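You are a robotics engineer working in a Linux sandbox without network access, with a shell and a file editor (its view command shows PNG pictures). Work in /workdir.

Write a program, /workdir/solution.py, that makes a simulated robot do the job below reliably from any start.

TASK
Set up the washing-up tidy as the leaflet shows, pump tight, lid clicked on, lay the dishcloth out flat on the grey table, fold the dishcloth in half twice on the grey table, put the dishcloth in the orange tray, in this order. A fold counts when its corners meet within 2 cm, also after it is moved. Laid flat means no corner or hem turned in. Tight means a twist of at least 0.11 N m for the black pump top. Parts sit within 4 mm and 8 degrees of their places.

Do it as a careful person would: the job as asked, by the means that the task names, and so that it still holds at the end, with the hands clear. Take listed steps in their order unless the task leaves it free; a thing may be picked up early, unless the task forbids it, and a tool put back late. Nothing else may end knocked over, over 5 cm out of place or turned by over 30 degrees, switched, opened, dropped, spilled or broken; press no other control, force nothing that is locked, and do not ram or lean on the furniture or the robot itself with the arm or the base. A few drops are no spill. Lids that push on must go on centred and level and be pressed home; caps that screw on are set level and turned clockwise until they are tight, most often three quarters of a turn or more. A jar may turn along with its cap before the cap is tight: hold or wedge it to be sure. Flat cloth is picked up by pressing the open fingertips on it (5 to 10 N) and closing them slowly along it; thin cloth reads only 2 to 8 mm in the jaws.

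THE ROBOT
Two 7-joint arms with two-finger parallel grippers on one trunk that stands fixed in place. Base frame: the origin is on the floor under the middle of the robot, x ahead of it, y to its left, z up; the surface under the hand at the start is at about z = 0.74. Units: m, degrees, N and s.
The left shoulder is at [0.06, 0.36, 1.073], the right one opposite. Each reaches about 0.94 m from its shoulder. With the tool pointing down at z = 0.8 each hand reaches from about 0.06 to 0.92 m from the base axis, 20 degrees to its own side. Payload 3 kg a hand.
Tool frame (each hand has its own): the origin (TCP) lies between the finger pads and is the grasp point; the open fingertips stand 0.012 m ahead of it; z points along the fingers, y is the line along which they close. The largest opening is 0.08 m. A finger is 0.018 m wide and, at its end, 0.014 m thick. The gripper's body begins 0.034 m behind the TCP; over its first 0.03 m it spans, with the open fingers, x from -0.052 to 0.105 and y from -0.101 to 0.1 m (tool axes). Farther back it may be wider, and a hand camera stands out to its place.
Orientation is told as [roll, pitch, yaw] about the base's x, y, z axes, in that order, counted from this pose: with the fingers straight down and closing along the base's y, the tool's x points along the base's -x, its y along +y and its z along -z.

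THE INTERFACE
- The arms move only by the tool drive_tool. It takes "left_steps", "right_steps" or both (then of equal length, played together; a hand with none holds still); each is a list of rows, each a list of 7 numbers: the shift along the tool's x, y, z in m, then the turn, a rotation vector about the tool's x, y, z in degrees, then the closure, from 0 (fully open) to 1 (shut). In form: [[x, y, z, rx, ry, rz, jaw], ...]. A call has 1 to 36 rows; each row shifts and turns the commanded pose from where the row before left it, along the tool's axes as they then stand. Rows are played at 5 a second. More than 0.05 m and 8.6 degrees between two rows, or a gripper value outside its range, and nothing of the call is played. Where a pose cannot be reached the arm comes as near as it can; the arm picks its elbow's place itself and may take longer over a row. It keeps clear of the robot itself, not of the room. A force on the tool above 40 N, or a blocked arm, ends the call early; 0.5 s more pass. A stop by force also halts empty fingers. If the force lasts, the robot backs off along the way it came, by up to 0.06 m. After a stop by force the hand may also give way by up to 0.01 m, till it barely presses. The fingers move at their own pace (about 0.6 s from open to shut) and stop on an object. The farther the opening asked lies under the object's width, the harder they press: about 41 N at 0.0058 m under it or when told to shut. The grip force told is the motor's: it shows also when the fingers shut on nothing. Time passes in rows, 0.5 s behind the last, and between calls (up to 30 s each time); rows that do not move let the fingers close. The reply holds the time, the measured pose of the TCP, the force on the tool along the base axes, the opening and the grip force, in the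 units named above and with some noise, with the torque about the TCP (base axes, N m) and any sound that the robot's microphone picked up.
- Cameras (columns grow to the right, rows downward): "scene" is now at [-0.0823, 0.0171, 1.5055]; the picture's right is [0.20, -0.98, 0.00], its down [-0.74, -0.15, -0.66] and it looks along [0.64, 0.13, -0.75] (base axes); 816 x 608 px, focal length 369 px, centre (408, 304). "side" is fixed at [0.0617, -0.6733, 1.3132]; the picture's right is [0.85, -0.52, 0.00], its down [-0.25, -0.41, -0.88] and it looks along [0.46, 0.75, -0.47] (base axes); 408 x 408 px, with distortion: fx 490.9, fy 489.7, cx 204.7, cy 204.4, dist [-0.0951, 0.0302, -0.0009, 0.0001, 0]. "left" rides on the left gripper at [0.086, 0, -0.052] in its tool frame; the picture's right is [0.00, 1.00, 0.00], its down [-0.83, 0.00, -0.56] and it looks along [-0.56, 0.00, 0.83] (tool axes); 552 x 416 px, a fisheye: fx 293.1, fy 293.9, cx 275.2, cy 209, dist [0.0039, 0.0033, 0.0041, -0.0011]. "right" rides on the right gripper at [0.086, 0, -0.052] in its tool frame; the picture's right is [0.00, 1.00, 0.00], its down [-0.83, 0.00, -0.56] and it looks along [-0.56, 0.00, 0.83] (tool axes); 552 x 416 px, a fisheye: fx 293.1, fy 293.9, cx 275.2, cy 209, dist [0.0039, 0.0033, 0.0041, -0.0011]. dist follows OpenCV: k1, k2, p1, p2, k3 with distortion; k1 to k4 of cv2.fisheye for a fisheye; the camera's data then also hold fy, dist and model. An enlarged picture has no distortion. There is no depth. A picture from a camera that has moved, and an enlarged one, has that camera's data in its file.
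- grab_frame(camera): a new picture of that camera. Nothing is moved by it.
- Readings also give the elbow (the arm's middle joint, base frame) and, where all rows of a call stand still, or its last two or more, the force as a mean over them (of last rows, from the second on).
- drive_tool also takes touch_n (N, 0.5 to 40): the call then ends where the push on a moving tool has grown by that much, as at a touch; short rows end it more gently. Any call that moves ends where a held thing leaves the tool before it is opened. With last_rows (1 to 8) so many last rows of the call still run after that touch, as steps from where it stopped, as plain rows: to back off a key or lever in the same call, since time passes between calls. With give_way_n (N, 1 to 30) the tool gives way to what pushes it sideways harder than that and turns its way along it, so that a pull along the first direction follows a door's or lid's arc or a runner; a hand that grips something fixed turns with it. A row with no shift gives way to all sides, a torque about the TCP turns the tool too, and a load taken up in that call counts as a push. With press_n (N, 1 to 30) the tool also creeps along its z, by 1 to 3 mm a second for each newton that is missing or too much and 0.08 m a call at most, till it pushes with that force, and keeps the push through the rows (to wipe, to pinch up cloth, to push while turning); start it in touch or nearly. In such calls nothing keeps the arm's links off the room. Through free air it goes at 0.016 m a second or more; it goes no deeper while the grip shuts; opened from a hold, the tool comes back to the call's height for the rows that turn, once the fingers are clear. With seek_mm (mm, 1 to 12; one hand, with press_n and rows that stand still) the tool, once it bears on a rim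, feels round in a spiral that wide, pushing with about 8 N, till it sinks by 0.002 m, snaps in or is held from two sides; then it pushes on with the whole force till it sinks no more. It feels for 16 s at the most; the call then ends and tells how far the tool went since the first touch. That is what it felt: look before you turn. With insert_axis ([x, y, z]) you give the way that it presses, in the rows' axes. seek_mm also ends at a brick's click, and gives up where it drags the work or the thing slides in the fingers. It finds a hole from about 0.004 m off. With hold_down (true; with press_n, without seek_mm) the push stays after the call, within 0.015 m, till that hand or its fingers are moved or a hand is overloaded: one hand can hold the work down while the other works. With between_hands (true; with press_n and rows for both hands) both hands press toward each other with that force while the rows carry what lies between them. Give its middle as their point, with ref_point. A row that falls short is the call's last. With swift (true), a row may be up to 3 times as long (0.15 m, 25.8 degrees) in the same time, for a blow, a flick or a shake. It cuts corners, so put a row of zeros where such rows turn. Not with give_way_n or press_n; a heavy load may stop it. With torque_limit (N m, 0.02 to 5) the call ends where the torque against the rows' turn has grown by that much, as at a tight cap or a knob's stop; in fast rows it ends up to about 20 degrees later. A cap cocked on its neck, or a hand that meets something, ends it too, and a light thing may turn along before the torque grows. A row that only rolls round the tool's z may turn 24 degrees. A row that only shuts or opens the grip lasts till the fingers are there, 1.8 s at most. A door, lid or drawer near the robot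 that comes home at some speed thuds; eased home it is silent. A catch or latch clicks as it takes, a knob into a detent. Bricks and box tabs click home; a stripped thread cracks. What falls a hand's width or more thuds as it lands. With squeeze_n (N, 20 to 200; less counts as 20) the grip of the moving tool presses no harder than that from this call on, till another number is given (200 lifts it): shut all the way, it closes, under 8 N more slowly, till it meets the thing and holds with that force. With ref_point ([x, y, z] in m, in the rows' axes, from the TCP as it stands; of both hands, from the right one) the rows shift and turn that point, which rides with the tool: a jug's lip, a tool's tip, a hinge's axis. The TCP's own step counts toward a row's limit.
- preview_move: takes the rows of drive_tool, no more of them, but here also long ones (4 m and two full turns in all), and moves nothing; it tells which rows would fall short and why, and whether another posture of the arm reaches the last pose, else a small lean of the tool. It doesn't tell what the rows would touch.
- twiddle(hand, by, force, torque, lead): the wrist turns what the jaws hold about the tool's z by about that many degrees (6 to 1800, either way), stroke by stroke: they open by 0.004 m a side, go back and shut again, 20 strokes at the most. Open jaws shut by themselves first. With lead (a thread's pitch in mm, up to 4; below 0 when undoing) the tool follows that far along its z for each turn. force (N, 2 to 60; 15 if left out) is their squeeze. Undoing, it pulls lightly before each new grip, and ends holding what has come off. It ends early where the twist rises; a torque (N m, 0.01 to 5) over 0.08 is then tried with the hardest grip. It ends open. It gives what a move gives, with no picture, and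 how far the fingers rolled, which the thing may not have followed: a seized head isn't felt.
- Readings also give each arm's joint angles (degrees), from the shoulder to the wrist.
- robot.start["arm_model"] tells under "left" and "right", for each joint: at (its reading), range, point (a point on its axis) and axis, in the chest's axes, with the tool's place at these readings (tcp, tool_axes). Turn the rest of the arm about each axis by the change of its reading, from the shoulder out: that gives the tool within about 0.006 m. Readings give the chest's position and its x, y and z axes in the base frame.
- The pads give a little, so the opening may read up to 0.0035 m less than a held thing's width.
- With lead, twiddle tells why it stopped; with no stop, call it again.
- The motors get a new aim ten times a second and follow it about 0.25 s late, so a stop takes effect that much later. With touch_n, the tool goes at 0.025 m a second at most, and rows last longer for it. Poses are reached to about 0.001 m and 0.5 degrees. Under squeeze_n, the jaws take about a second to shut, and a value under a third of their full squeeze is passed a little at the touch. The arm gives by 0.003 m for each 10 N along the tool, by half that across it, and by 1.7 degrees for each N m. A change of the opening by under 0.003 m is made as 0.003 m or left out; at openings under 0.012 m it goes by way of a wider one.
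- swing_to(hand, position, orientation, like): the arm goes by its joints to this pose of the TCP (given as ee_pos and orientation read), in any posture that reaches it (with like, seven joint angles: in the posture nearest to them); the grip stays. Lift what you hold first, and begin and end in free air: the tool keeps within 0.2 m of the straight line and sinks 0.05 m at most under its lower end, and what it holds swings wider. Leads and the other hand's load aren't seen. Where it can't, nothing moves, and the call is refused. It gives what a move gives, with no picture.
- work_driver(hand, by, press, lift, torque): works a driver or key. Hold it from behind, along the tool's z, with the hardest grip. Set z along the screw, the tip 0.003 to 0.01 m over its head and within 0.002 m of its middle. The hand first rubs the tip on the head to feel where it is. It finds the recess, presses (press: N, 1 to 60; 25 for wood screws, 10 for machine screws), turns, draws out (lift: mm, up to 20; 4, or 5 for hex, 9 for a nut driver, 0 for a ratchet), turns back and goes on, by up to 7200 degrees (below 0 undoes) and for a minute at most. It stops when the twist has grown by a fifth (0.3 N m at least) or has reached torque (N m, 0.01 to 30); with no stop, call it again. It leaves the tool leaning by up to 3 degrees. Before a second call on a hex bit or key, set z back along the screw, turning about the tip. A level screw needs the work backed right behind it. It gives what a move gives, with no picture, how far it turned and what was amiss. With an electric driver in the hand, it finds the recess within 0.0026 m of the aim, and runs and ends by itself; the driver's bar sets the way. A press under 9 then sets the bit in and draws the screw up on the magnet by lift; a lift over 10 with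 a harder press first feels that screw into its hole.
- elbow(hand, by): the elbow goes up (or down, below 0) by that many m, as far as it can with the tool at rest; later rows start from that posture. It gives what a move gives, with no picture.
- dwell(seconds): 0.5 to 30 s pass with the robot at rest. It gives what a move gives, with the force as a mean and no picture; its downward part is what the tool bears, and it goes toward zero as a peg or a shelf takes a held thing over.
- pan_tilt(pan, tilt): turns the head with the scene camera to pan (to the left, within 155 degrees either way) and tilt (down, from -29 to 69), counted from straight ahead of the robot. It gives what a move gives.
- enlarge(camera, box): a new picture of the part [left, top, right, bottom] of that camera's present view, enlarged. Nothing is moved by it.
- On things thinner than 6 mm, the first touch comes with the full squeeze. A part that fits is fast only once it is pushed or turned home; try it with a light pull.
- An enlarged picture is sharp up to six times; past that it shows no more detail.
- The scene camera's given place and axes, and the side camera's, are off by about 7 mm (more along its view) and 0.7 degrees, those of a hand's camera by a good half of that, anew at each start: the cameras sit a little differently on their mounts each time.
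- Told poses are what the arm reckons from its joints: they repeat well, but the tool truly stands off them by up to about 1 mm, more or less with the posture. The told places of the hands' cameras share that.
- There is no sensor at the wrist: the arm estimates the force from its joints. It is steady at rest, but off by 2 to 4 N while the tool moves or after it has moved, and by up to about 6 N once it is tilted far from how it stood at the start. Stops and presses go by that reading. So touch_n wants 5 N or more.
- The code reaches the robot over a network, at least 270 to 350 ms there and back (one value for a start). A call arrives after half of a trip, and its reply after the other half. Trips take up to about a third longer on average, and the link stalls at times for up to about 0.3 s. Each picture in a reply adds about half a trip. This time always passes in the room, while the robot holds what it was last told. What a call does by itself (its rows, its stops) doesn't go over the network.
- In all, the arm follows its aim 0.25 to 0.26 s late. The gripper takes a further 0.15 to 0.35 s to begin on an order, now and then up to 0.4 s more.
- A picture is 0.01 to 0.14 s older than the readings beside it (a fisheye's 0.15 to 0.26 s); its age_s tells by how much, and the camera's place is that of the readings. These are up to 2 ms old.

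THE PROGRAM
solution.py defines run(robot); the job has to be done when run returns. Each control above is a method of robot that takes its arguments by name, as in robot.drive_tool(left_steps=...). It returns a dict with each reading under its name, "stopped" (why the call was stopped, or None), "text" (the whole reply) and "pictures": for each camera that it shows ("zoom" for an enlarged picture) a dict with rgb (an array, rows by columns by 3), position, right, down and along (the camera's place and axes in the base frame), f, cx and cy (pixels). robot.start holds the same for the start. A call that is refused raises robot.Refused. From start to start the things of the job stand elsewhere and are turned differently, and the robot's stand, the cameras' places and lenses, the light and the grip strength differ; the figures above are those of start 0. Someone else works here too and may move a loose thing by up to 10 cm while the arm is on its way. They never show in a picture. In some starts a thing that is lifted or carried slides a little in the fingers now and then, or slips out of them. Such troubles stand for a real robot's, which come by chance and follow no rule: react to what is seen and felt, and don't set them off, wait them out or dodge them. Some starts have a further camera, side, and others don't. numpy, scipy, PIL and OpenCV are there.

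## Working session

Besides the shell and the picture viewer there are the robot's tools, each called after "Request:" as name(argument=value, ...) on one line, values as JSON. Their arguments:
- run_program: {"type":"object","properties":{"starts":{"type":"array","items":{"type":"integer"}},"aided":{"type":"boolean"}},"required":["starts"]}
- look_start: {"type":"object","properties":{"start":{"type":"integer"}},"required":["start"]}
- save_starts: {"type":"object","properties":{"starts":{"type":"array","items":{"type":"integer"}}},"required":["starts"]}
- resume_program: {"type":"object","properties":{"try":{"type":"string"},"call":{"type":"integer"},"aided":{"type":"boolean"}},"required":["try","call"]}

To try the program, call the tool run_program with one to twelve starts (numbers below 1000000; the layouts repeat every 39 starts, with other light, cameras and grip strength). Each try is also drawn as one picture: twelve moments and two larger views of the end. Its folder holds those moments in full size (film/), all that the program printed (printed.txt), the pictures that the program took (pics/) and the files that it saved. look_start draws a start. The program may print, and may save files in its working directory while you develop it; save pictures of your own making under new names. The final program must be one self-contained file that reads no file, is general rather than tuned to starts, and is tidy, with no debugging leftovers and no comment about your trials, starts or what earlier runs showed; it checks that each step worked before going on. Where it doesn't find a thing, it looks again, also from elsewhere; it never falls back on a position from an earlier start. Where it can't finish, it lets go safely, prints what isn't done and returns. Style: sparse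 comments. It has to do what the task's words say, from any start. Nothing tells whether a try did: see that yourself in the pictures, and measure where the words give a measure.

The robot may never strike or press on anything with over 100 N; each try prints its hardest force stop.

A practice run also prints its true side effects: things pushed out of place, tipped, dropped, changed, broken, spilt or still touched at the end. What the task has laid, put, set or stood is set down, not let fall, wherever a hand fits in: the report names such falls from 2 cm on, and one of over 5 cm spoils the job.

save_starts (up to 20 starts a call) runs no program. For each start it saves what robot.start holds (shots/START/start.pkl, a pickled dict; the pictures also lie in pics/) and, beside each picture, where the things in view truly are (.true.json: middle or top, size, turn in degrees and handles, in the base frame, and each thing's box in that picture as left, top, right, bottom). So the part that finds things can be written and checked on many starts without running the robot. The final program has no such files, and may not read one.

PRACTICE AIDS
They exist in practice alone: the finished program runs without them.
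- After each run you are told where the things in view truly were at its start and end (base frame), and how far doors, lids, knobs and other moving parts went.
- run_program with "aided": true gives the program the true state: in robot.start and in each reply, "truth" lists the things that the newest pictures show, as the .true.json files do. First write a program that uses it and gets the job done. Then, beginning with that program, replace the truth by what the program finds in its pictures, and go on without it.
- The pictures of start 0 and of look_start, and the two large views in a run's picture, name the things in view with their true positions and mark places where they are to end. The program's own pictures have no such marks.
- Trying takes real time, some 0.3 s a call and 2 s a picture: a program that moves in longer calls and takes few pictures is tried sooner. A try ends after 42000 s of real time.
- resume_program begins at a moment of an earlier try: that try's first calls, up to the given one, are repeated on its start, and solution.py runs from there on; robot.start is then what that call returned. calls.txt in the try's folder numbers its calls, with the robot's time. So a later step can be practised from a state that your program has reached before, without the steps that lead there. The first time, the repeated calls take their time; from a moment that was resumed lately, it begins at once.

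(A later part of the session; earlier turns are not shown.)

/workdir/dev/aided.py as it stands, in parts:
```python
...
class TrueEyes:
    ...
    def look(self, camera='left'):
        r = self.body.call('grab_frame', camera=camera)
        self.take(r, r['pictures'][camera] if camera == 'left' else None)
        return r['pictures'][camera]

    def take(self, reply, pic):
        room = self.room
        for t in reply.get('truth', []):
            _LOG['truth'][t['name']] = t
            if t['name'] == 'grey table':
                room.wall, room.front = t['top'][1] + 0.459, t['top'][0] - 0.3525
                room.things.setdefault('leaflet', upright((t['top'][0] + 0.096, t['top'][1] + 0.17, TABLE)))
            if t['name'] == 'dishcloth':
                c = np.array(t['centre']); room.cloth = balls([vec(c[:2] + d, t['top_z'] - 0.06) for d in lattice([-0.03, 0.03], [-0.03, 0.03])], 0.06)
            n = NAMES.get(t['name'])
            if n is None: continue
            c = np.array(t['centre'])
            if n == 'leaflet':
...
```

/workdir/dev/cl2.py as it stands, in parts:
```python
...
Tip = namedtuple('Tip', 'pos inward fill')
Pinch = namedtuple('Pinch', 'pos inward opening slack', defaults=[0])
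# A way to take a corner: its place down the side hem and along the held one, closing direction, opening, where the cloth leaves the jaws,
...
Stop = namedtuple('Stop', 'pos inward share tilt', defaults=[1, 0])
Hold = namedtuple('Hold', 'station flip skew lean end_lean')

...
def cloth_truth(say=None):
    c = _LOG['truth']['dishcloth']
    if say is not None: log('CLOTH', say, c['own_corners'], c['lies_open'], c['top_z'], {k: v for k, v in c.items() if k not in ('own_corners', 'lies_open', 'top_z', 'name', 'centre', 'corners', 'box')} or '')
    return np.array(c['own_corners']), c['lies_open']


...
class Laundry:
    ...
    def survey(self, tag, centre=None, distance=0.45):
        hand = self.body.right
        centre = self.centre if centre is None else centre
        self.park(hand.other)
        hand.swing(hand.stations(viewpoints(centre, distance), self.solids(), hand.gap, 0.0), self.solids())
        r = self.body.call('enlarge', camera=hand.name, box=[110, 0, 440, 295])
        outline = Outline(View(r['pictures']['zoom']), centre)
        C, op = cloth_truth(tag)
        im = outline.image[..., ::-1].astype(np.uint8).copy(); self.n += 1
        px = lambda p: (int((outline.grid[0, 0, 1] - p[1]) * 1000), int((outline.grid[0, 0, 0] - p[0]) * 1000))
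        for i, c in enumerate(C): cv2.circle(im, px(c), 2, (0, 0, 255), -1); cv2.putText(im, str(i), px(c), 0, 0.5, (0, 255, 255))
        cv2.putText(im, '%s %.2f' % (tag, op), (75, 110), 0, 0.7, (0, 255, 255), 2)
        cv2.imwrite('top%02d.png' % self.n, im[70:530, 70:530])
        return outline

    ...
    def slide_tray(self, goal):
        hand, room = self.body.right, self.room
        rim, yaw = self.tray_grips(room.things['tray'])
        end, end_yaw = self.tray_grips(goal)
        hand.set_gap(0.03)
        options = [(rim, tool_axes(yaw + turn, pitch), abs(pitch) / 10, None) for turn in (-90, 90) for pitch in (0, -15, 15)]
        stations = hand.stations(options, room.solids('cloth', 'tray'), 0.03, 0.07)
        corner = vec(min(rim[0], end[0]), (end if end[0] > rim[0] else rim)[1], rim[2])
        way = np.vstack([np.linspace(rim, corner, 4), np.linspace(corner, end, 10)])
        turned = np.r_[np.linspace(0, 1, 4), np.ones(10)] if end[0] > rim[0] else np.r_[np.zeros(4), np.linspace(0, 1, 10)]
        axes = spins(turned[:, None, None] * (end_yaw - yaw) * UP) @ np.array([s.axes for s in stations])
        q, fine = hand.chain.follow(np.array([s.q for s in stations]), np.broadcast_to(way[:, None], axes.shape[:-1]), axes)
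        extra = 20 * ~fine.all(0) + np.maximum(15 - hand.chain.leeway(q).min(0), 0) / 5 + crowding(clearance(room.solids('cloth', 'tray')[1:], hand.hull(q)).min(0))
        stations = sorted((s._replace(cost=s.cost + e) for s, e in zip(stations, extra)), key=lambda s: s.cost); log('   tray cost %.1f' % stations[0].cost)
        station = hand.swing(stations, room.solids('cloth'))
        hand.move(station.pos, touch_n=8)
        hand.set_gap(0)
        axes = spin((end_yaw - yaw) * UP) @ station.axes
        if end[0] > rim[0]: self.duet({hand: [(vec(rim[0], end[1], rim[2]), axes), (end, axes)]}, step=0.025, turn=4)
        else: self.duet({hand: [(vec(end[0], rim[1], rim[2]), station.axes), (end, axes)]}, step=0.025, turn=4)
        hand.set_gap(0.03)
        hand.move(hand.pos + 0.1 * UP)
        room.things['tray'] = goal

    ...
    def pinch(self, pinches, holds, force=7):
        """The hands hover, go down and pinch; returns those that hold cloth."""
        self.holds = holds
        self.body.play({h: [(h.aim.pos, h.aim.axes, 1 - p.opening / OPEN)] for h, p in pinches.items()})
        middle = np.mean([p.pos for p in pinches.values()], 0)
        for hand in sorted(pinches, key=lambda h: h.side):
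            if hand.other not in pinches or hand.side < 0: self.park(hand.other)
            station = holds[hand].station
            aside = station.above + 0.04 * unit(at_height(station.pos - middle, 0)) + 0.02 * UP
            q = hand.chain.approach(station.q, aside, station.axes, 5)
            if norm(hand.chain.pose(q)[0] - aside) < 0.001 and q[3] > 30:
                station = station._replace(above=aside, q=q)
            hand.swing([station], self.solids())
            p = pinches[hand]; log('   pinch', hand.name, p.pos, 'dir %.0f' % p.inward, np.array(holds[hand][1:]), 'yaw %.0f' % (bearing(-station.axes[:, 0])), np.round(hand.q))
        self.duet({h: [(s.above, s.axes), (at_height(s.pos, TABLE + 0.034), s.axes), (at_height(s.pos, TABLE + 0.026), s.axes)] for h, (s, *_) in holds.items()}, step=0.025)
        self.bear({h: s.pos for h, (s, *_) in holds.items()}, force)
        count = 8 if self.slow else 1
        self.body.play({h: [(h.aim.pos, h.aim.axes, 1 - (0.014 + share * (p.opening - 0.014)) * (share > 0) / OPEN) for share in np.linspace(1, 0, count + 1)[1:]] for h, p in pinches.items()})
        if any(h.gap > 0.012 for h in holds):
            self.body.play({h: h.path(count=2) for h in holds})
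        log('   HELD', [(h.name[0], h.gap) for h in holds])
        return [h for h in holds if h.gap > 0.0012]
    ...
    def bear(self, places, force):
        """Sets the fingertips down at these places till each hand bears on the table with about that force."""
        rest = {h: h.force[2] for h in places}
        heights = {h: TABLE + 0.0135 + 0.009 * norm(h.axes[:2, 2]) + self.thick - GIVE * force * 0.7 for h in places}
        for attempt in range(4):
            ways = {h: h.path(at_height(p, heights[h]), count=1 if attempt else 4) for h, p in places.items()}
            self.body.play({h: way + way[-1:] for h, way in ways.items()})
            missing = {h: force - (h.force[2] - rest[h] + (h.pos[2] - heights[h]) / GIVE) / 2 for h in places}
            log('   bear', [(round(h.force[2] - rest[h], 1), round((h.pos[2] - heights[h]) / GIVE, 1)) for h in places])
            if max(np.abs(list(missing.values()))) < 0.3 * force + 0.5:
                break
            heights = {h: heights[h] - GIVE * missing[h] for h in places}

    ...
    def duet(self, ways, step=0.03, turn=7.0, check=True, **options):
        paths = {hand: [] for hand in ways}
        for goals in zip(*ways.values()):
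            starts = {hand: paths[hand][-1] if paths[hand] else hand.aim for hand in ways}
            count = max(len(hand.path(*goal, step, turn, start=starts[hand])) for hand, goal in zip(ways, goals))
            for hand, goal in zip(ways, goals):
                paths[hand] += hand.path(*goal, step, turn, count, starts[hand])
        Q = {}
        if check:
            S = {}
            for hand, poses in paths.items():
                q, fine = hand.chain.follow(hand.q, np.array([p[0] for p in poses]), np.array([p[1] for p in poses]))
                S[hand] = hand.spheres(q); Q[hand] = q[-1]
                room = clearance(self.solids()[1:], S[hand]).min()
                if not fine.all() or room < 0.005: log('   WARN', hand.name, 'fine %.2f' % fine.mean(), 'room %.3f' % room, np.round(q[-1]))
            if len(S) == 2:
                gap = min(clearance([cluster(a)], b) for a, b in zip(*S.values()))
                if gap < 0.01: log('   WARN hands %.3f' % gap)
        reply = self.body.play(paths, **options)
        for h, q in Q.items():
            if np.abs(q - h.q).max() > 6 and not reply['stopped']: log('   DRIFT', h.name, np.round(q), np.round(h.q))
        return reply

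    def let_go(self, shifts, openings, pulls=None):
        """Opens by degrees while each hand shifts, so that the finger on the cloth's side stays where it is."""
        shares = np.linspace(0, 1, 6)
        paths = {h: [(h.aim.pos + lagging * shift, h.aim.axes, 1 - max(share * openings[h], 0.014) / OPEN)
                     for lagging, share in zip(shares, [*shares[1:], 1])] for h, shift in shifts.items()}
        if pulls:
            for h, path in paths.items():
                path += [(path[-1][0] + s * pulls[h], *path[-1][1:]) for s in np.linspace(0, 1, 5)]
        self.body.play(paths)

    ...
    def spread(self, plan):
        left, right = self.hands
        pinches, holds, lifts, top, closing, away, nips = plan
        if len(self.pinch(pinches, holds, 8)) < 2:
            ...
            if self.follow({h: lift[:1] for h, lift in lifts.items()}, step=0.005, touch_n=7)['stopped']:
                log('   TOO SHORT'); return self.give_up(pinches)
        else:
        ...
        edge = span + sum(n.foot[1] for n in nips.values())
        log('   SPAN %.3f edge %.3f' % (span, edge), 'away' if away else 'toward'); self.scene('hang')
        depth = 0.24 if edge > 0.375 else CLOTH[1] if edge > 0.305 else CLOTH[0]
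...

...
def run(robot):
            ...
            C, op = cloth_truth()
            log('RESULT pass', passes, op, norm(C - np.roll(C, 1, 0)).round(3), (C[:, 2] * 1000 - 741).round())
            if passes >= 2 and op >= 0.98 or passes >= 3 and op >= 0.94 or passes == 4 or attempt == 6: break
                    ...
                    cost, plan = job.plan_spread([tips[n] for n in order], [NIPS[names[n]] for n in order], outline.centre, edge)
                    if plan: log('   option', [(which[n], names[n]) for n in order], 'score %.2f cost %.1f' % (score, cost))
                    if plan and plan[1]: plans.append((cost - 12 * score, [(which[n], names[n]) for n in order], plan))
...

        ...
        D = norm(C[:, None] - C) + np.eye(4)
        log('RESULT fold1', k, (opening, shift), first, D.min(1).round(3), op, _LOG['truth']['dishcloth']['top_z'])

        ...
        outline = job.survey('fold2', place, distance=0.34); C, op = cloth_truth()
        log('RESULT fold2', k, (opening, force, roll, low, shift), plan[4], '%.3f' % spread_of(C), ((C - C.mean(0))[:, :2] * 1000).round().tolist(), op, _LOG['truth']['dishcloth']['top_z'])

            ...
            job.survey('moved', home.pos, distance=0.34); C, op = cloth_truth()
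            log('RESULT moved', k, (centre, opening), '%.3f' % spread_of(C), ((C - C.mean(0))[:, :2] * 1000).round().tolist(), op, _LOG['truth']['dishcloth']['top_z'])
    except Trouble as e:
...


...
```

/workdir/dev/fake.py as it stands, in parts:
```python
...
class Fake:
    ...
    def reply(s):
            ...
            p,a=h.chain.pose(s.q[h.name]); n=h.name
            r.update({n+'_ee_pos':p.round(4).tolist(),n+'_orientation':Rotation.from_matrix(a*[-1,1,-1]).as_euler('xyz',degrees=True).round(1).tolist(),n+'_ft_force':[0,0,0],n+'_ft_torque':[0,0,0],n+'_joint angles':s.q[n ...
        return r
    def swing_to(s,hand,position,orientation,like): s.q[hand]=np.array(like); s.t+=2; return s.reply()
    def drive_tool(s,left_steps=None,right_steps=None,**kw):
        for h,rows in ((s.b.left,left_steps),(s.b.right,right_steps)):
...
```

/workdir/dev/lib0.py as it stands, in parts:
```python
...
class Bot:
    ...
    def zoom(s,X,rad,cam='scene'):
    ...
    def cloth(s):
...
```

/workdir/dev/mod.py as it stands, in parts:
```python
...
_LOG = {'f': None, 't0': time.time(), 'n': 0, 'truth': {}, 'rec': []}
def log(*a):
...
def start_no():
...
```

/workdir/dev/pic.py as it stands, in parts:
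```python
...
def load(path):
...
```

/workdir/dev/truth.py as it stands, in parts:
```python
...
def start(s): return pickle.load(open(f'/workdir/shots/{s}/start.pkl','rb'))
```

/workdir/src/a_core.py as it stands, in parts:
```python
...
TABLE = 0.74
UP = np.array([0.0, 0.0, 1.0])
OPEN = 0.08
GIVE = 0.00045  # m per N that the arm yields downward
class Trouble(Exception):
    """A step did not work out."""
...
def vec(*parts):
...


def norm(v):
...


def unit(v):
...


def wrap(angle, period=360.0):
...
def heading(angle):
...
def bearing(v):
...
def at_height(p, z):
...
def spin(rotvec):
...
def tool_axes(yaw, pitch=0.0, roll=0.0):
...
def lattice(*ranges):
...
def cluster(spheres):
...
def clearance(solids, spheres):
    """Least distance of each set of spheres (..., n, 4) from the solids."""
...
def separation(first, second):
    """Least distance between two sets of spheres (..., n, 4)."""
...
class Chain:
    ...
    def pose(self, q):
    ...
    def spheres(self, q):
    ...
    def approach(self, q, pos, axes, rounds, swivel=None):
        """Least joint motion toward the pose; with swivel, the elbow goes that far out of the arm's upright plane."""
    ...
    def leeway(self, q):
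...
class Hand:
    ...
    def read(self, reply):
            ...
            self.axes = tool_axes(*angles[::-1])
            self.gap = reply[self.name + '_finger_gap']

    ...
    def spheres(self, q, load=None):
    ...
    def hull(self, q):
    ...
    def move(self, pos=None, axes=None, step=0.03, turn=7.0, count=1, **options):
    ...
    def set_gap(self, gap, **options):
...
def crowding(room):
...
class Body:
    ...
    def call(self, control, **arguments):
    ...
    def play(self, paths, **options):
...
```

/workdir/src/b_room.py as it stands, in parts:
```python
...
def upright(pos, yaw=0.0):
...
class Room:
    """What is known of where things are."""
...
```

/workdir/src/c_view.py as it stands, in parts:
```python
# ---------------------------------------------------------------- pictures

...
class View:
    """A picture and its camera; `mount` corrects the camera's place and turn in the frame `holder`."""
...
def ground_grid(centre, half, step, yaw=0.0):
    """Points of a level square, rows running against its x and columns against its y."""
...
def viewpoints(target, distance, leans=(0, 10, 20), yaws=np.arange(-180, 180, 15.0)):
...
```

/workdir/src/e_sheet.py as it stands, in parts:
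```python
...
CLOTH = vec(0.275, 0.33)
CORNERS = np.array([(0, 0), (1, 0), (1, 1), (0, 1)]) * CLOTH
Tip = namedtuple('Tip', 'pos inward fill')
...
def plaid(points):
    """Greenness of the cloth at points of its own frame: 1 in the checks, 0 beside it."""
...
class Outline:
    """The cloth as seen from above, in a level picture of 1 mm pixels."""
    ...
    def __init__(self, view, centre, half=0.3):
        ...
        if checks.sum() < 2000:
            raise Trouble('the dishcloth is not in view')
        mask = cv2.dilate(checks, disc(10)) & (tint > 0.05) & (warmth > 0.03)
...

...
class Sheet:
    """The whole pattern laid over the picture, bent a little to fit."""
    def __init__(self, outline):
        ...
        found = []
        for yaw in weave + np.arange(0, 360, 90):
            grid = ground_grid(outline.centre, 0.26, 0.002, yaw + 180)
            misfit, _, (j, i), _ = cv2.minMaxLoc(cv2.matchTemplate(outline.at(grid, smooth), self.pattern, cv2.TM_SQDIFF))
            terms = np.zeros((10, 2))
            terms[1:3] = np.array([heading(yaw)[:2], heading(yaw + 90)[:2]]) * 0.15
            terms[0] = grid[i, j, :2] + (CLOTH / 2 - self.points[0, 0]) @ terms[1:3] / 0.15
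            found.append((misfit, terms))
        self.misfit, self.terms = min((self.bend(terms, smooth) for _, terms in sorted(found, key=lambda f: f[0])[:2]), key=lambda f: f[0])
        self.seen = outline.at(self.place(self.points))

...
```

View /workdir/dev/v/a.png

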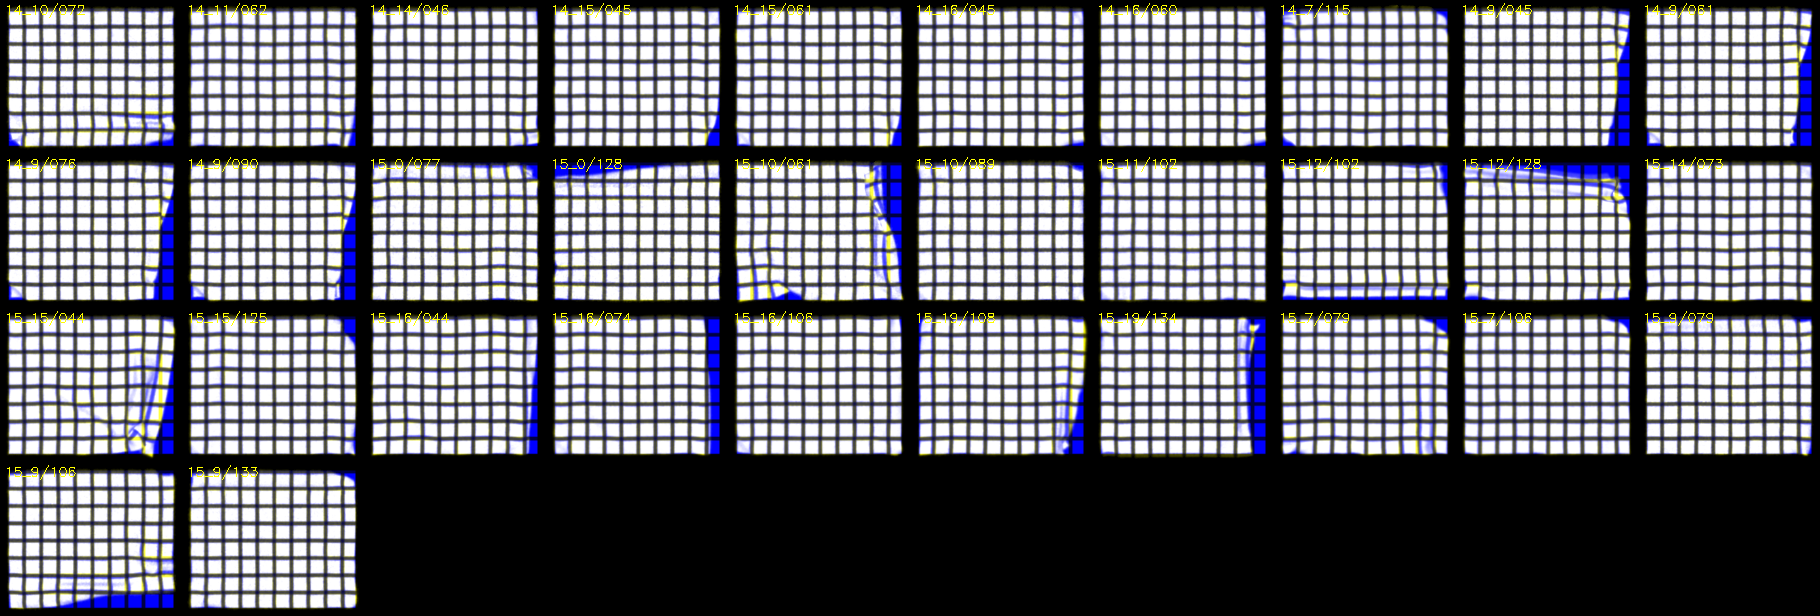

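```bash
cd /workdir; python3 - <<'E'
s=open('src/e_sheet.py').read()
s=s.replace("""        for yaw in weave + np.arange(0, 360, 90):
            grid = ground_grid(outline.centre, 0.26, 0.002, yaw + 180)
""","""        for yaw, face in lattice(weave + np.arange(0, 360, 90), [1, -1]):
            grid = ground_grid(outline.centre, 0.26, 0.002, yaw + 180)[:, ::int(face)]
""").replace("heading(yaw + 90)[:2]]) * 0.15","heading(yaw + 90 * face)[:2]]) * 0.15").replace("key=lambda f: f[0])[:2])","key=lambda f: f[0])[:4])")
open('src/e_sheet.py','w').write(s)
E
cat > dev/cl3.py <<'E'
# A way to take the cloth: the place down from the held hem and along it, the closing direction, the opening, where the cloth leaves the jaws,
# the hand's shift as the jaws open, and how far the way into the cloth is turned from straight down it.
Nip = namedtuple('Nip', 'down along angle opening foot shift bias')
NIPS = {'bis': Nip(0.014, 0.014, 45, 0.036, (0.027, 0.027), 0.022, 45),
        'cross': Nip(0.022, 0.022, -45, 0.046, (0.022, 0.03), 0, 45),
        'hem': Nip(0.02, 0, 90, 0.056, (0.02, 0.08), 0.028, 0)}
Pinch = namedtuple('Pinch', 'pos inward opening slack', defaults=[0])
Hold = namedtuple('Hold', 'station flip skew lean end_lean')


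def cloth_truth(say=None):
    c = _LOG['truth']['dishcloth']
    if say is not None: log('CLOTH', say, c['own_corners'], c['lies_open'], c['top_z'])
    return np.array(c['own_corners']), c['lies_open']


def spins(v):
    return spin(v.reshape(-1, 3)).reshape(v.shape + (3,))


def cloth_axes(hand, style, pos, inward, share=1):
    """Closing along `inward`, leaning about that line; off the table, the tool also leans to keep the wrist in easy reach."""
    flip, skew, lean, end_lean = np.asarray(style, float).T
    inward, lean = np.broadcast_arrays(inward + (1 - share) * skew, lean + share * (end_lean - lean))
    axes = spins(lean[..., None] * heading(inward)) @ spins((inward + flip)[..., None] * UP) @ tool_axes(0)
    wrist = pos - 0.207 * axes[..., 2] - hand.chain.points[0]
    height = pos[..., 2] - TABLE
    excess = (np.clip(norm(wrist) - 0.755, 0, 0.1) * np.clip((height - 0.04) / 0.06, 0, 1)
              - np.clip(0.29 - norm(wrist[..., :2]), 0, 0.1) * np.clip((height - 0.025) / 0.035, 0, 1))
    return spins(300 * excess[..., None] * unit(np.cross(wrist, UP))) @ axes


class Laundry:
    def __init__(self, body, room):
        self.body, self.room = body, room
        self.hands = body.left, body.right
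        self.n = 0
        self.middle = room.wall - 0.459
        self.lane = self.middle - 0.16
        self.near = max(room.front + 0.025, 0.34)
        self.centre = vec(self.near + 0.165, self.lane, TABLE)
        self.holds = {}
        self.offset = np.zeros(3)

    def solids(self):
        return self.room.solids('cloth', *self.ignored)
    ignored = ()

    def park(self, hand):
        pos = vec(0.4, self.lane + 0.36 * hand.side, 1.08)
        if norm(hand.pos - pos) > 0.03:
            options = [(pos, tool_axes(yaw), abs(yaw) / 50, None) for yaw in (0, -20, 20)]
            hand.swing(hand.stations(options, self.solids(), hand.gap, 0.0), self.solids())

    def look(self, hand):
        self.body.call('grab_frame', camera=hand.name)

    def scene(self, tag):
        self.body.call('enlarge', camera='scene', box=[300, 190, 620, 430])
        C, op = cloth_truth(tag)
        o = (self.hands[0].pos + self.hands[1].pos) / 2
        log('STATE', tag, op, ' '.join('(%4.0f %4.0f %4.0f)' % tuple(q) for q in 1000 * (C - at_height(o, o[2] if 'hang' in tag else TABLE + .001))))
        return C, op

    def view(self, hand, centre, distance, leans=(0, 10, 20), yaws=np.arange(-180, 180, 15.0)):
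        self.park(hand.other)
        hand.swing(hand.stations(viewpoints(centre, distance, leans, yaws), self.room.solids(), hand.gap, 0.0), self.room.solids())
        return View(self.body.call('enlarge', camera=hand.name, box=[110, 0, 440, 295])['pictures']['zoom'])

    def survey(self, tag, centre=None, distance=0.45):
        centre = self.centre if centre is None else centre
        view = self.view(self.body.right, centre, distance)
        C, op = cloth_truth(tag)
        outline = Outline(view, centre)
        outline.corners = [outline.corner(t) for t in outline.tips()] if tag.startswith('pass') else []
        near = [C[c.number] - c.pos for c in outline.corners if c.misfit < 0.14 and norm((C[c.number] - c.pos)[:2]) < 0.012 and C[c.number, 2] < TABLE + 0.005]
        if near: self.offset = at_height(np.median(near, 0), 0)
        log('   offset', self.offset, len(near))
        im = outline.image[..., ::-1].astype(np.uint8).copy(); self.n += 1
        px = lambda p: (int((outline.grid[0, 0, 1] - p[1]) * 1000), int((outline.grid[0, 0, 0] - p[0]) * 1000))
        for i, c in enumerate(C - self.offset): cv2.circle(im, px(c), 2, (0, 0, 255), -1); cv2.putText(im, str(i), px(c), 0, 0.5, (0, 255, 255))
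        cv2.putText(im, '%s %.2f' % (tag, op), (85, 110), 0, 0.7, (0, 255, 255), 2)
        cv2.imwrite('top%02d.png' % self.n, im[70:530, 70:530])
        return outline

    def tray_grips(self, pose):
        ahead = max((s * pose.axes[:, 1] for s in (1, -1)), key=lambda a: a[0])
        return at_height(pose.pos - 0.1185 * ahead, TABLE + 0.02), bearing(ahead)

    def slide_tray(self, goal):
        hand, room = self.body.right, self.room
        rim, yaw = self.tray_grips(room.things['tray'])
        end, end_yaw = self.tray_grips(goal)
        hand.set_gap(0.03)
        options = [(rim, tool_axes(yaw + turn, pitch), abs(pitch) / 10, None) for turn in (-90, 90) for pitch in (0, -15, 15)]
        stations = hand.stations(options, room.solids('cloth', 'tray'), 0.03, 0.07)
        corner = vec(min(rim[0], end[0]), (end if end[0] > rim[0] else rim)[1], rim[2])
        way = np.vstack([np.linspace(rim, corner, 4), np.linspace(corner, end, 10)])
        turned = np.r_[np.linspace(0, 1, 4), np.ones(10)] if end[0] > rim[0] else np.r_[np.zeros(4), np.linspace(0, 1, 10)]
        axes = spins(turned[:, None, None] * (end_yaw - yaw) * UP) @ np.array([s.axes for s in stations])
        q, fine = hand.chain.follow(np.array([s.q for s in stations]), np.broadcast_to(way[:, None], axes.shape[:-1]), axes)
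        extra = 20 * ~fine.all(0) + np.maximum(15 - hand.chain.leeway(q).min(0), 0) / 5 + crowding(clearance(room.solids('cloth', 'tray')[1:], hand.hull(q)).min(0))
        stations = sorted((s._replace(cost=s.cost + e) for s, e in zip(stations, extra)), key=lambda s: s.cost); log('   tray cost %.1f' % stations[0].cost)
        station = hand.swing(stations, room.solids('cloth'))
        hand.move(station.pos, touch_n=8)
        hand.set_gap(0)
        axes = spin((end_yaw - yaw) * UP) @ station.axes
        self.duet({hand: [(corner, axes if end[0] > rim[0] else station.axes), (end, axes)]}, step=0.025, turn=4, check=False)
        hand.set_gap(0.03)
        hand.move(hand.pos + 0.1 * UP)
        room.things['tray'] = goal

    def finger(self, pos, yaws):
        """Brings the shut fingertips of the better placed hand to just over a point."""
        low = at_height(pos, TABLE + 0.021)
        options = [(low, tool_axes(yaw), 0, None) for yaw in yaws]
        found = [(s[0].cost + 3 * hand.side * (self.lane - pos[1]), hand.side, s) for hand in self.hands for s in [hand.stations(options, self.solids(), 0.0, 0.08, alone=True)] if s]
        if not found: raise Trouble('the cloth cannot be reached')
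        _, side, stations = min(found, key=lambda f: f[0])
        hand = self.hands[side < 0]
        self.park(hand.other)
        hand.set_gap(0)
        hand.swing(stations, self.solids())
        hand.move(at_height(pos, TABLE + 0.03))
        return hand

    def tug(self, pos, shift):
        hand = self.finger(pos, bearing(shift) + np.array([0, 180, 30, -30, 150, -150]))
        self.bear({hand: pos}, 4)
        hand.move(hand.aim.pos + shift, step=0.008)
        self.rise([hand])

    def sweep(self, pos, inward, variant):
        at = lambda s, z: at_height(pos + (s + 0.009) * heading(inward), TABLE + 0.012 + z)
        hand = self.finger(at(0.05, 0), [inward, inward + 180])
        way = [(0.05, 0.004), (0.034, 0.004), (0.02, 0.012), (0.008, 0.012), (-0.008, 0.007)] if variant else [(0.05, 0.004), (0.02, 0.004), (0.006, 0.006), (-0.008, 0.006)]
        self.duet({hand: [(at(*p), None) for p in way]}, step=0.005, check=False)
        self.bear({hand: hand.aim.pos}, 5)
        self.rise([hand])

    def plan(self, pinches, courses):
        """Postures from which the hands can pinch and then follow their courses of (position, closing direction, share)."""
        solids, plans = self.solids(), []
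        for hand, pinch in pinches.items():
            low = at_height(pinch.pos, TABLE + 0.021)
            styles = lattice([-90, 90], np.linspace(-pinch.slack, pinch.slack, 5 if pinch.slack else 1), [0, -15, 15, -30, 30], [0])
            options = [(low, axes, abs(style[1]) / 20 + abs(style[2]) / 15, tuple(style[:3])) for style, axes in zip(styles, cloth_axes(hand, styles, low, pinch.inward, 0))]
            stations = hand.stations(options, solids, pinch.opening, 0.07, alone=True, keep=len(options))
            stations = [s for i, s in enumerate(stations) if sum(s.tag == t.tag for t in stations[:i]) < 2]
            holds = [Hold(s, *s.tag, lean) for s in stations for lean in (0, -15, 15, -30, 30) if abs(lean - s.tag[2]) <= (30 if pinch.slack else 15)]
            if not holds:
                return 99, None
            pos, *rest = (np.array(column)[:, None] for column in zip((low, pinch.inward, 0), *courses[hand]))
            axes = cloth_axes(hand, [h[1:] for h in holds], pos, *rest)
            q, fine = hand.chain.follow(np.array([h.station.q for h in holds]), np.broadcast_to(pos, axes.shape[:-1]), axes)
            cost = (np.array([h.station.cost + (abs(h.end_lean) + abs(h.end_lean - h.lean)) / 30 for h in holds])
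                    + np.maximum(20 - hand.chain.leeway(q).min(0), 0) / 10 + np.maximum(50 - q[..., 3].min(0), 0) / 6
                    + 20 * (1 - fine.mean(0)) + 20 * ~fine.all(0))
            order = np.argsort(cost)
            keep = [i for n, i in enumerate(order) if sum(holds[i][1:4] == holds[j][1:4] for j in order[:n]) < (1 if pinch.slack else 4)][:36]
            hulls = hand.hull(q[np.r_[0:len(q) - 1:2, -1]][:, keep])
            room = clearance(solids[1:], hulls).min(0)
            plans.append(([holds[i] for i in keep], cost[keep] + crowding(room / 2) + 20 * (room < 0.003), hulls))
        (firsts, first_cost, first_hulls), (seconds, second_cost, second_hulls) = plans
        apart = np.array([separation(first_hulls[:, i, None], second_hulls).min(0) for i in range(len(firsts))])
        cost = first_cost[:, None] + second_cost + crowding(apart / 2) + 40 * (apart < 0.004)
        i, j = np.unravel_index(cost.argmin(), cost.shape)
        return cost[i, j], dict(zip(pinches, (firsts[i], seconds[j])))

    def pinch(self, pinches, holds, force=7):
        """The hands hover, go down and pinch; returns those that hold cloth."""
        self.holds = holds
        self.body.play({h: [(h.aim.pos, h.aim.axes, 1 - p.opening / OPEN)] for h, p in pinches.items()})
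        middle = np.mean([p.pos for p in pinches.values()], 0)
        for hand in sorted(pinches, key=lambda h: h.side):
            if hand.side < 0: self.park(hand.other)
            station = holds[hand].station
            aside = station.above + 0.04 * unit(at_height(station.pos - middle, 0)) + 0.02 * UP
            q = hand.chain.approach(station.q, aside, station.axes, 5)
            if norm(hand.chain.pose(q)[0] - aside) < 0.001 and q[3] > 30:
                station = station._replace(above=aside, q=q)
            hand.swing([station], self.solids())
            p = pinches[hand]; log('   pinch', hand.name, p.pos, 'dir %.0f' % p.inward, np.array(holds[hand][1:]), 'yaw %.0f' % (bearing(-station.axes[:, 0])), np.round(hand.q))
        self.duet({h: [(s.above, s.axes), (at_height(s.pos, TABLE + 0.034 + self.thick), s.axes), (at_height(s.pos, TABLE + 0.026 + self.thick), s.axes)] for h, (s, *_) in holds.items()}, step=0.025)
        if force: self.bear({h: s.pos for h, (s, *_) in holds.items()}, force)
        else: self.duet({h: [(at_height(s.pos, TABLE + 0.0135 + self.thick + 0.009 * norm(h.axes[:2, 2])), s.axes)] for h, (s, *_) in holds.items()}, step=0.005)
        self.body.play({h: [(h.aim.pos, h.aim.axes, 1 - (0.014 + share * (p.opening - 0.014)) * (share > 0) / OPEN) for share in np.linspace(1, 0, 9)[1:]] for h, p in pinches.items()})
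        if any(h.gap > 0.012 for h in holds):
            self.body.play({h: h.path(count=2) for h in holds})
        log('   HELD', [(h.name[0], h.gap) for h in holds])
        return [h for h in holds if h.gap > 0.0012]
    thick = 0

    def bear(self, places, force):
        """Sets the fingertips down at these places till each hand bears on the table with about that force."""
        rest = {h: h.force[2] for h in places}
        heights = {h: TABLE + 0.0135 + 0.009 * norm(h.axes[:2, 2]) + self.thick - GIVE * force * 0.7 for h in places}
        for attempt in range(4):
            ways = {h: h.path(at_height(p, heights[h]), count=1 if attempt else 4) for h, p in places.items()}
            self.body.play({h: way + way[-1:] for h, way in ways.items()})
            missing = {h: force - (h.force[2] - rest[h] + (h.pos[2] - heights[h]) / GIVE) / 2 for h in places}
            log('   bear', [(round(h.force[2] - rest[h], 1), round((h.pos[2] - heights[h]) / GIVE, 1)) for h in places])
            if max(np.abs(list(missing.values()))) < 0.3 * force + 0.5:
                break
            heights = {h: heights[h] - GIVE * missing[h] for h in places}

    def follow(self, courses, **options):
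        return self.duet({h: [(p, cloth_axes(h, self.holds[h][1:], p, *rest)) for p, *rest in course]
                          for h, course in courses.items()}, **options)

    def duet(self, ways, step=0.03, turn=7.0, check=True, **options):
        paths = {hand: [] for hand in ways}
        for goals in zip(*ways.values()):
            starts = {hand: paths[hand][-1] if paths[hand] else hand.aim for hand in ways}
            count = max(len(hand.path(*goal, step, turn, start=starts[hand])) for hand, goal in zip(ways, goals))
            for hand, goal in zip(ways, goals):
                paths[hand] += hand.path(*goal, step, turn, count, starts[hand])
        Q = {}
        if check:
            S = {}
            for hand, poses in paths.items():
                q, fine = hand.chain.follow(hand.q, np.array([p[0] for p in poses]), np.array([p[1] for p in poses]))
                S[hand] = hand.spheres(q); Q[hand] = q[-1]
                room = clearance(self.solids()[1:], S[hand]).min()
                if not fine.all() or room < 0.005: log('   WARN', hand.name, 'fine %.2f' % fine.mean(), 'room %.3f' % room, np.round(q[-1]))
            if len(S) == 2:
                gap = min(clearance([cluster(a)], b) for a, b in zip(*S.values()))
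                if gap < 0.01: log('   WARN hands %.3f' % gap)
        reply = self.body.play(paths, **options)
        for h, q in Q.items():
            if np.abs(q - h.q).max() > 6 and not reply['stopped']: log('   DRIFT', h.name, np.round(q), np.round(h.q))
        return reply

    def let_go(self, shifts, openings, pulls=None):
        """Opens by degrees while each hand shifts, so that the finger on the cloth's side stays where it is."""
        shares = np.linspace(0, 1, 6)
        paths = {h: [(h.aim.pos + lagging * shift, h.aim.axes, 1 - max(share * openings[h], 0.014) / OPEN)
                     for lagging, share in zip(shares, [*shares[1:], 1])] for h, shift in shifts.items()}
        if pulls:
            for h, path in paths.items():
                path += [(path[-1][0] + s * pulls[h], *path[-1][1:]) for s in np.linspace(0, 1, 5)]
        self.body.play(paths)

    def rise(self, hands):
        middle = np.mean([h.aim.pos for h in hands], 0)
        self.duet({h: [(at_height(h.aim.pos, max(h.aim.pos[2] + 0.02, TABLE + 0.06)), None),
                       (at_height(h.aim.pos + 0.02 * unit(h.aim.pos - middle), max(h.aim.pos[2] + 0.04, TABLE + 0.11)), None)] for h in hands}, check=False)

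    def give_up(self, pinches):
        self.let_go({h: np.zeros(3) for h in pinches}, {h: p.opening for h, p in pinches.items()}); self.rise(list(pinches))

    def laying(self, drop, low, y, mode):
        """Way of the hands that lays down what hangs `drop` below them."""
        front, near = self.room.front, self.near
        if mode == 'edge':
            back, end, sunk = front - (0.06 if front > 0.28 else 0.04), near + drop + 0.005, np.clip(0.4 * drop, 0.065, 0.12)
            profile = [(back, drop + 0.06), (back, sunk), (front + 0.03, sunk - 0.005), (end - 0.04, low + 0.015), (end, low)]
        elif mode == 'ramp':
            back, end = near - 0.05, near + drop + 0.05
            profile = [(back, drop + 0.06), (back, drop + 0.035), (back + 0.12, drop - 0.025), (end - 0.03, low + 0.015), (end, low)]
        else:
            back, end = min(front + 0.44, 0.81, near + drop + 0.13), near + 0.02
            profile = [(back, drop + 0.06), (back, drop + 0.025), (back - 0.07, drop - 0.02), (end + 0.04, low + 0.03), (end, low)]
        corners = np.array([vec(x, y, TABLE + h) for x, h in profile])
        return [corners[0]] + [p for a, b in zip(corners, corners[1:]) for p in np.linspace(a, b, 2 + int(norm(b - a) / 0.09))[1:]]

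    def shake(self):
        shifts = [0.07, -0.07] * 3 + [0, 0, 0]
        self.body.play({h: [(h.aim.pos + vec(s, 0, 0), h.aim.axes, h.jaw) for s in shifts] for h in self.hands}, swift=True)

    def plan_spread(self, tips, nips, centre, edge, slack):
        left, right = self.hands
        across = at_height(tips[0].pos - tips[1].pos, 0)
        swing = wrap(90 - bearing(across))
        if abs(swing) > 115:
            return 99, None
        away = (centre - tips[0].pos) @ np.cross(across, UP) < 0
        nips, pinches, senses = dict(zip(self.hands, nips)), {}, {}
        for hand, tip in zip(self.hands, tips):
            nip, senses[hand] = nips[hand], hand.side * (1 if away else -1)
            down = tip.inward - nip.bias * senses[hand]
            pinches[hand] = Pinch(tip.pos + nip.down * heading(down) + nip.along * heading(down + 90 * senses[hand]), down + senses[hand] * nip.angle, nip.opening, slack)
        across = pinches[left].pos - pinches[right].pos
        middle, span = at_height(pinches[right].pos + across / 2, TABLE + 0.1), norm(across)
        way = self.laying(sum(CLOTH) - edge - 0.022, 0.036, self.lane, 'edge' if away else 'toward')
        top = vec(np.clip(middle[0] - 0.1 * away, self.near + 0.08, 0.62), self.lane, 1.11)
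        closing, lifts, courses = {}, {}, {}
        for hand, pinch in pinches.items():
            turn = swing + wrap(180 * away + senses[hand] * nips[hand].angle - pinch.inward - swing)
            closing[hand] = pinch.inward + turn
            arm = hand.side * unit(across) / 2
            lifts[hand] = [(middle - 0.03 * UP + arm * max(0.92 * span, 0.19), pinch.inward, 0)] + [
                (middle + s * (top - middle) + spin(s * wrap(90 - bearing(across)) * UP) @ arm * max(0.92 * span, 0.205), pinch.inward + s * turn, s) for s in np.linspace(0, 1, 9)[1:]]
            out = vec(0, hand.side * (edge - sum(n.foot[1] for n in nips.values())) / 2, 0)
            courses[hand] = lifts[hand] + [(p + out, closing[hand], 1) for p in [top, *way, at_height(way[-1] + nips[hand].shift * heading(180 * (not away)), TABLE + 0.02)]]
        cost, holds = self.plan(pinches, courses)
        return cost + 4 * (not away), (pinches, holds, lifts, top, closing, away, nips, edge)

    def spread(self, plan, shaking):
        left, right = self.hands
        pinches, holds, lifts, top, closing, away, nips, edge = plan
        if len(self.pinch(pinches, holds, 8)) < 2:
            return self.give_up(pinches)
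        if norm(left.pos - right.pos) < 0.19:
            self.duet({h: [(h.pos + 0.015 * UP, None)] for h in pinches}, check=False)
            if self.follow({h: lift[:1] for h, lift in lifts.items()}, step=0.005, touch_n=7)['stopped']:
                log('   TOO SHORT'); return self.give_up(pinches)
        else:
            self.follow({h: lift[:1] for h, lift in lifts.items()})
        self.follow({h: lift[1:] for h, lift in lifts.items()}, step=0.048, turn=8.4)
        if min(left.gap, right.gap) > 0.0008:
            self.duet({h: [(top + vec(0, 0.21 * h.side, 0), None)] for h in pinches}, step=0.0035, touch_n=5, check=False)
        span = norm(left.pos - right.pos)
        log('   SPAN %.3f edge %.3f' % (span, span + sum(n.foot[1] for n in nips.values())), 'away' if away else 'toward')
        ahead = heading(180 * (not away))
        way = self.laying(sum(CLOTH) - edge - 0.022, 0.036, self.lane, 'edge' if away else 'toward')
        bar = lambda points, slack=0.002: {h: [(p + vec(0, (span / 2 - slack) * h.side, 0), closing[h], 1) for p in points] for h in pinches}
        for attempt in range(2):
            self.scene('hang')
            self.follow(bar(way), step=0.03)
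            C, op = self.scene('laid')
            far = np.argsort(C @ ahead)[:2]
            if attempt or not shaking or op > 0.93 and abs(norm(C[far[0]] - C[far[1]]) - edge) < 0.012 and C[far, 2].max() < TABLE + 0.012: break
            self.follow(bar([at_height(way[-1] - 0.06 * ahead, TABLE + 0.15), top], 0.008), step=0.045)
            self.scene('hang0')
            self.shake(); log('   SHAKEN', left.gap, right.gap)
        self.bear({h: h.aim.pos for h in pinches}, 4)
        self.let_go({h: -nips[h].shift * heading(closing[h]) for h in pinches}, {h: nips[h].opening + 0.002 for h in pinches},
                    {h: 0.01 * ahead + vec(0, 0.003 * h.side, 0) for h in pinches})
        self.rise(self.hands)
        return True

    def plan_drape(self, points, opening, way):
        """Pinches across the line through the two points, lifts, turns that line along y and follows the way."""
        plans, middle = [], np.mean(points, 0)
        for first, second in (points, points[::-1]):
            swing = wrap(90 - bearing(first - second))
            if abs(swing) > 115: continue
            high = at_height(middle, way[0][2])
            stops = [(at_height(middle, z), 0) for z in np.linspace(TABLE + 0.045, high[2], 3)[:2]] + [(high + s * (way[0] - high), s) for s in np.linspace(0, 1, 7)] + [(p, 1) for p in way[1:]]
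            pinches = {h: Pinch(p, -swing, opening) for h, p in zip(self.hands, (first, second))}
            courses = {h: [(p + spin(s * swing * UP) @ (pinch.pos - middle), (s - 1) * swing, min(n / 8, 1)) for n, (p, s) in enumerate(stops)] for h, pinch in pinches.items()}
            cost, holds = self.plan(pinches, courses)
            plans.append((cost, pinches, holds, courses))
        log('   drape options', [round(p[0], 1) for p in plans])
        return min(plans, key=lambda p: p[0])

    def drape(self, tag, plan, force, least, shift, again=()):
        cost, pinches, holds, courses = plan
        hands = list(pinches)
        self.pinch(pinches, holds, force)
        if min(h.gap for h in hands) < least:
            self.give_up(pinches); return False
        self.follow({h: c[:9] for h, c in courses.items()}, step=0.03)
        self.scene(tag + ' hang')
        self.follow({h: c[9:] for h, c in courses.items()}, step=0.02)
        self.scene(tag + ' laid')
        half = norm(hands[0].aim.pos - hands[1].aim.pos) / 2
        for name, way in again:
            bar = lambda points: {h: [(p + vec(0, half * h.side, 0), 0, 1) for p in points] for h in hands}
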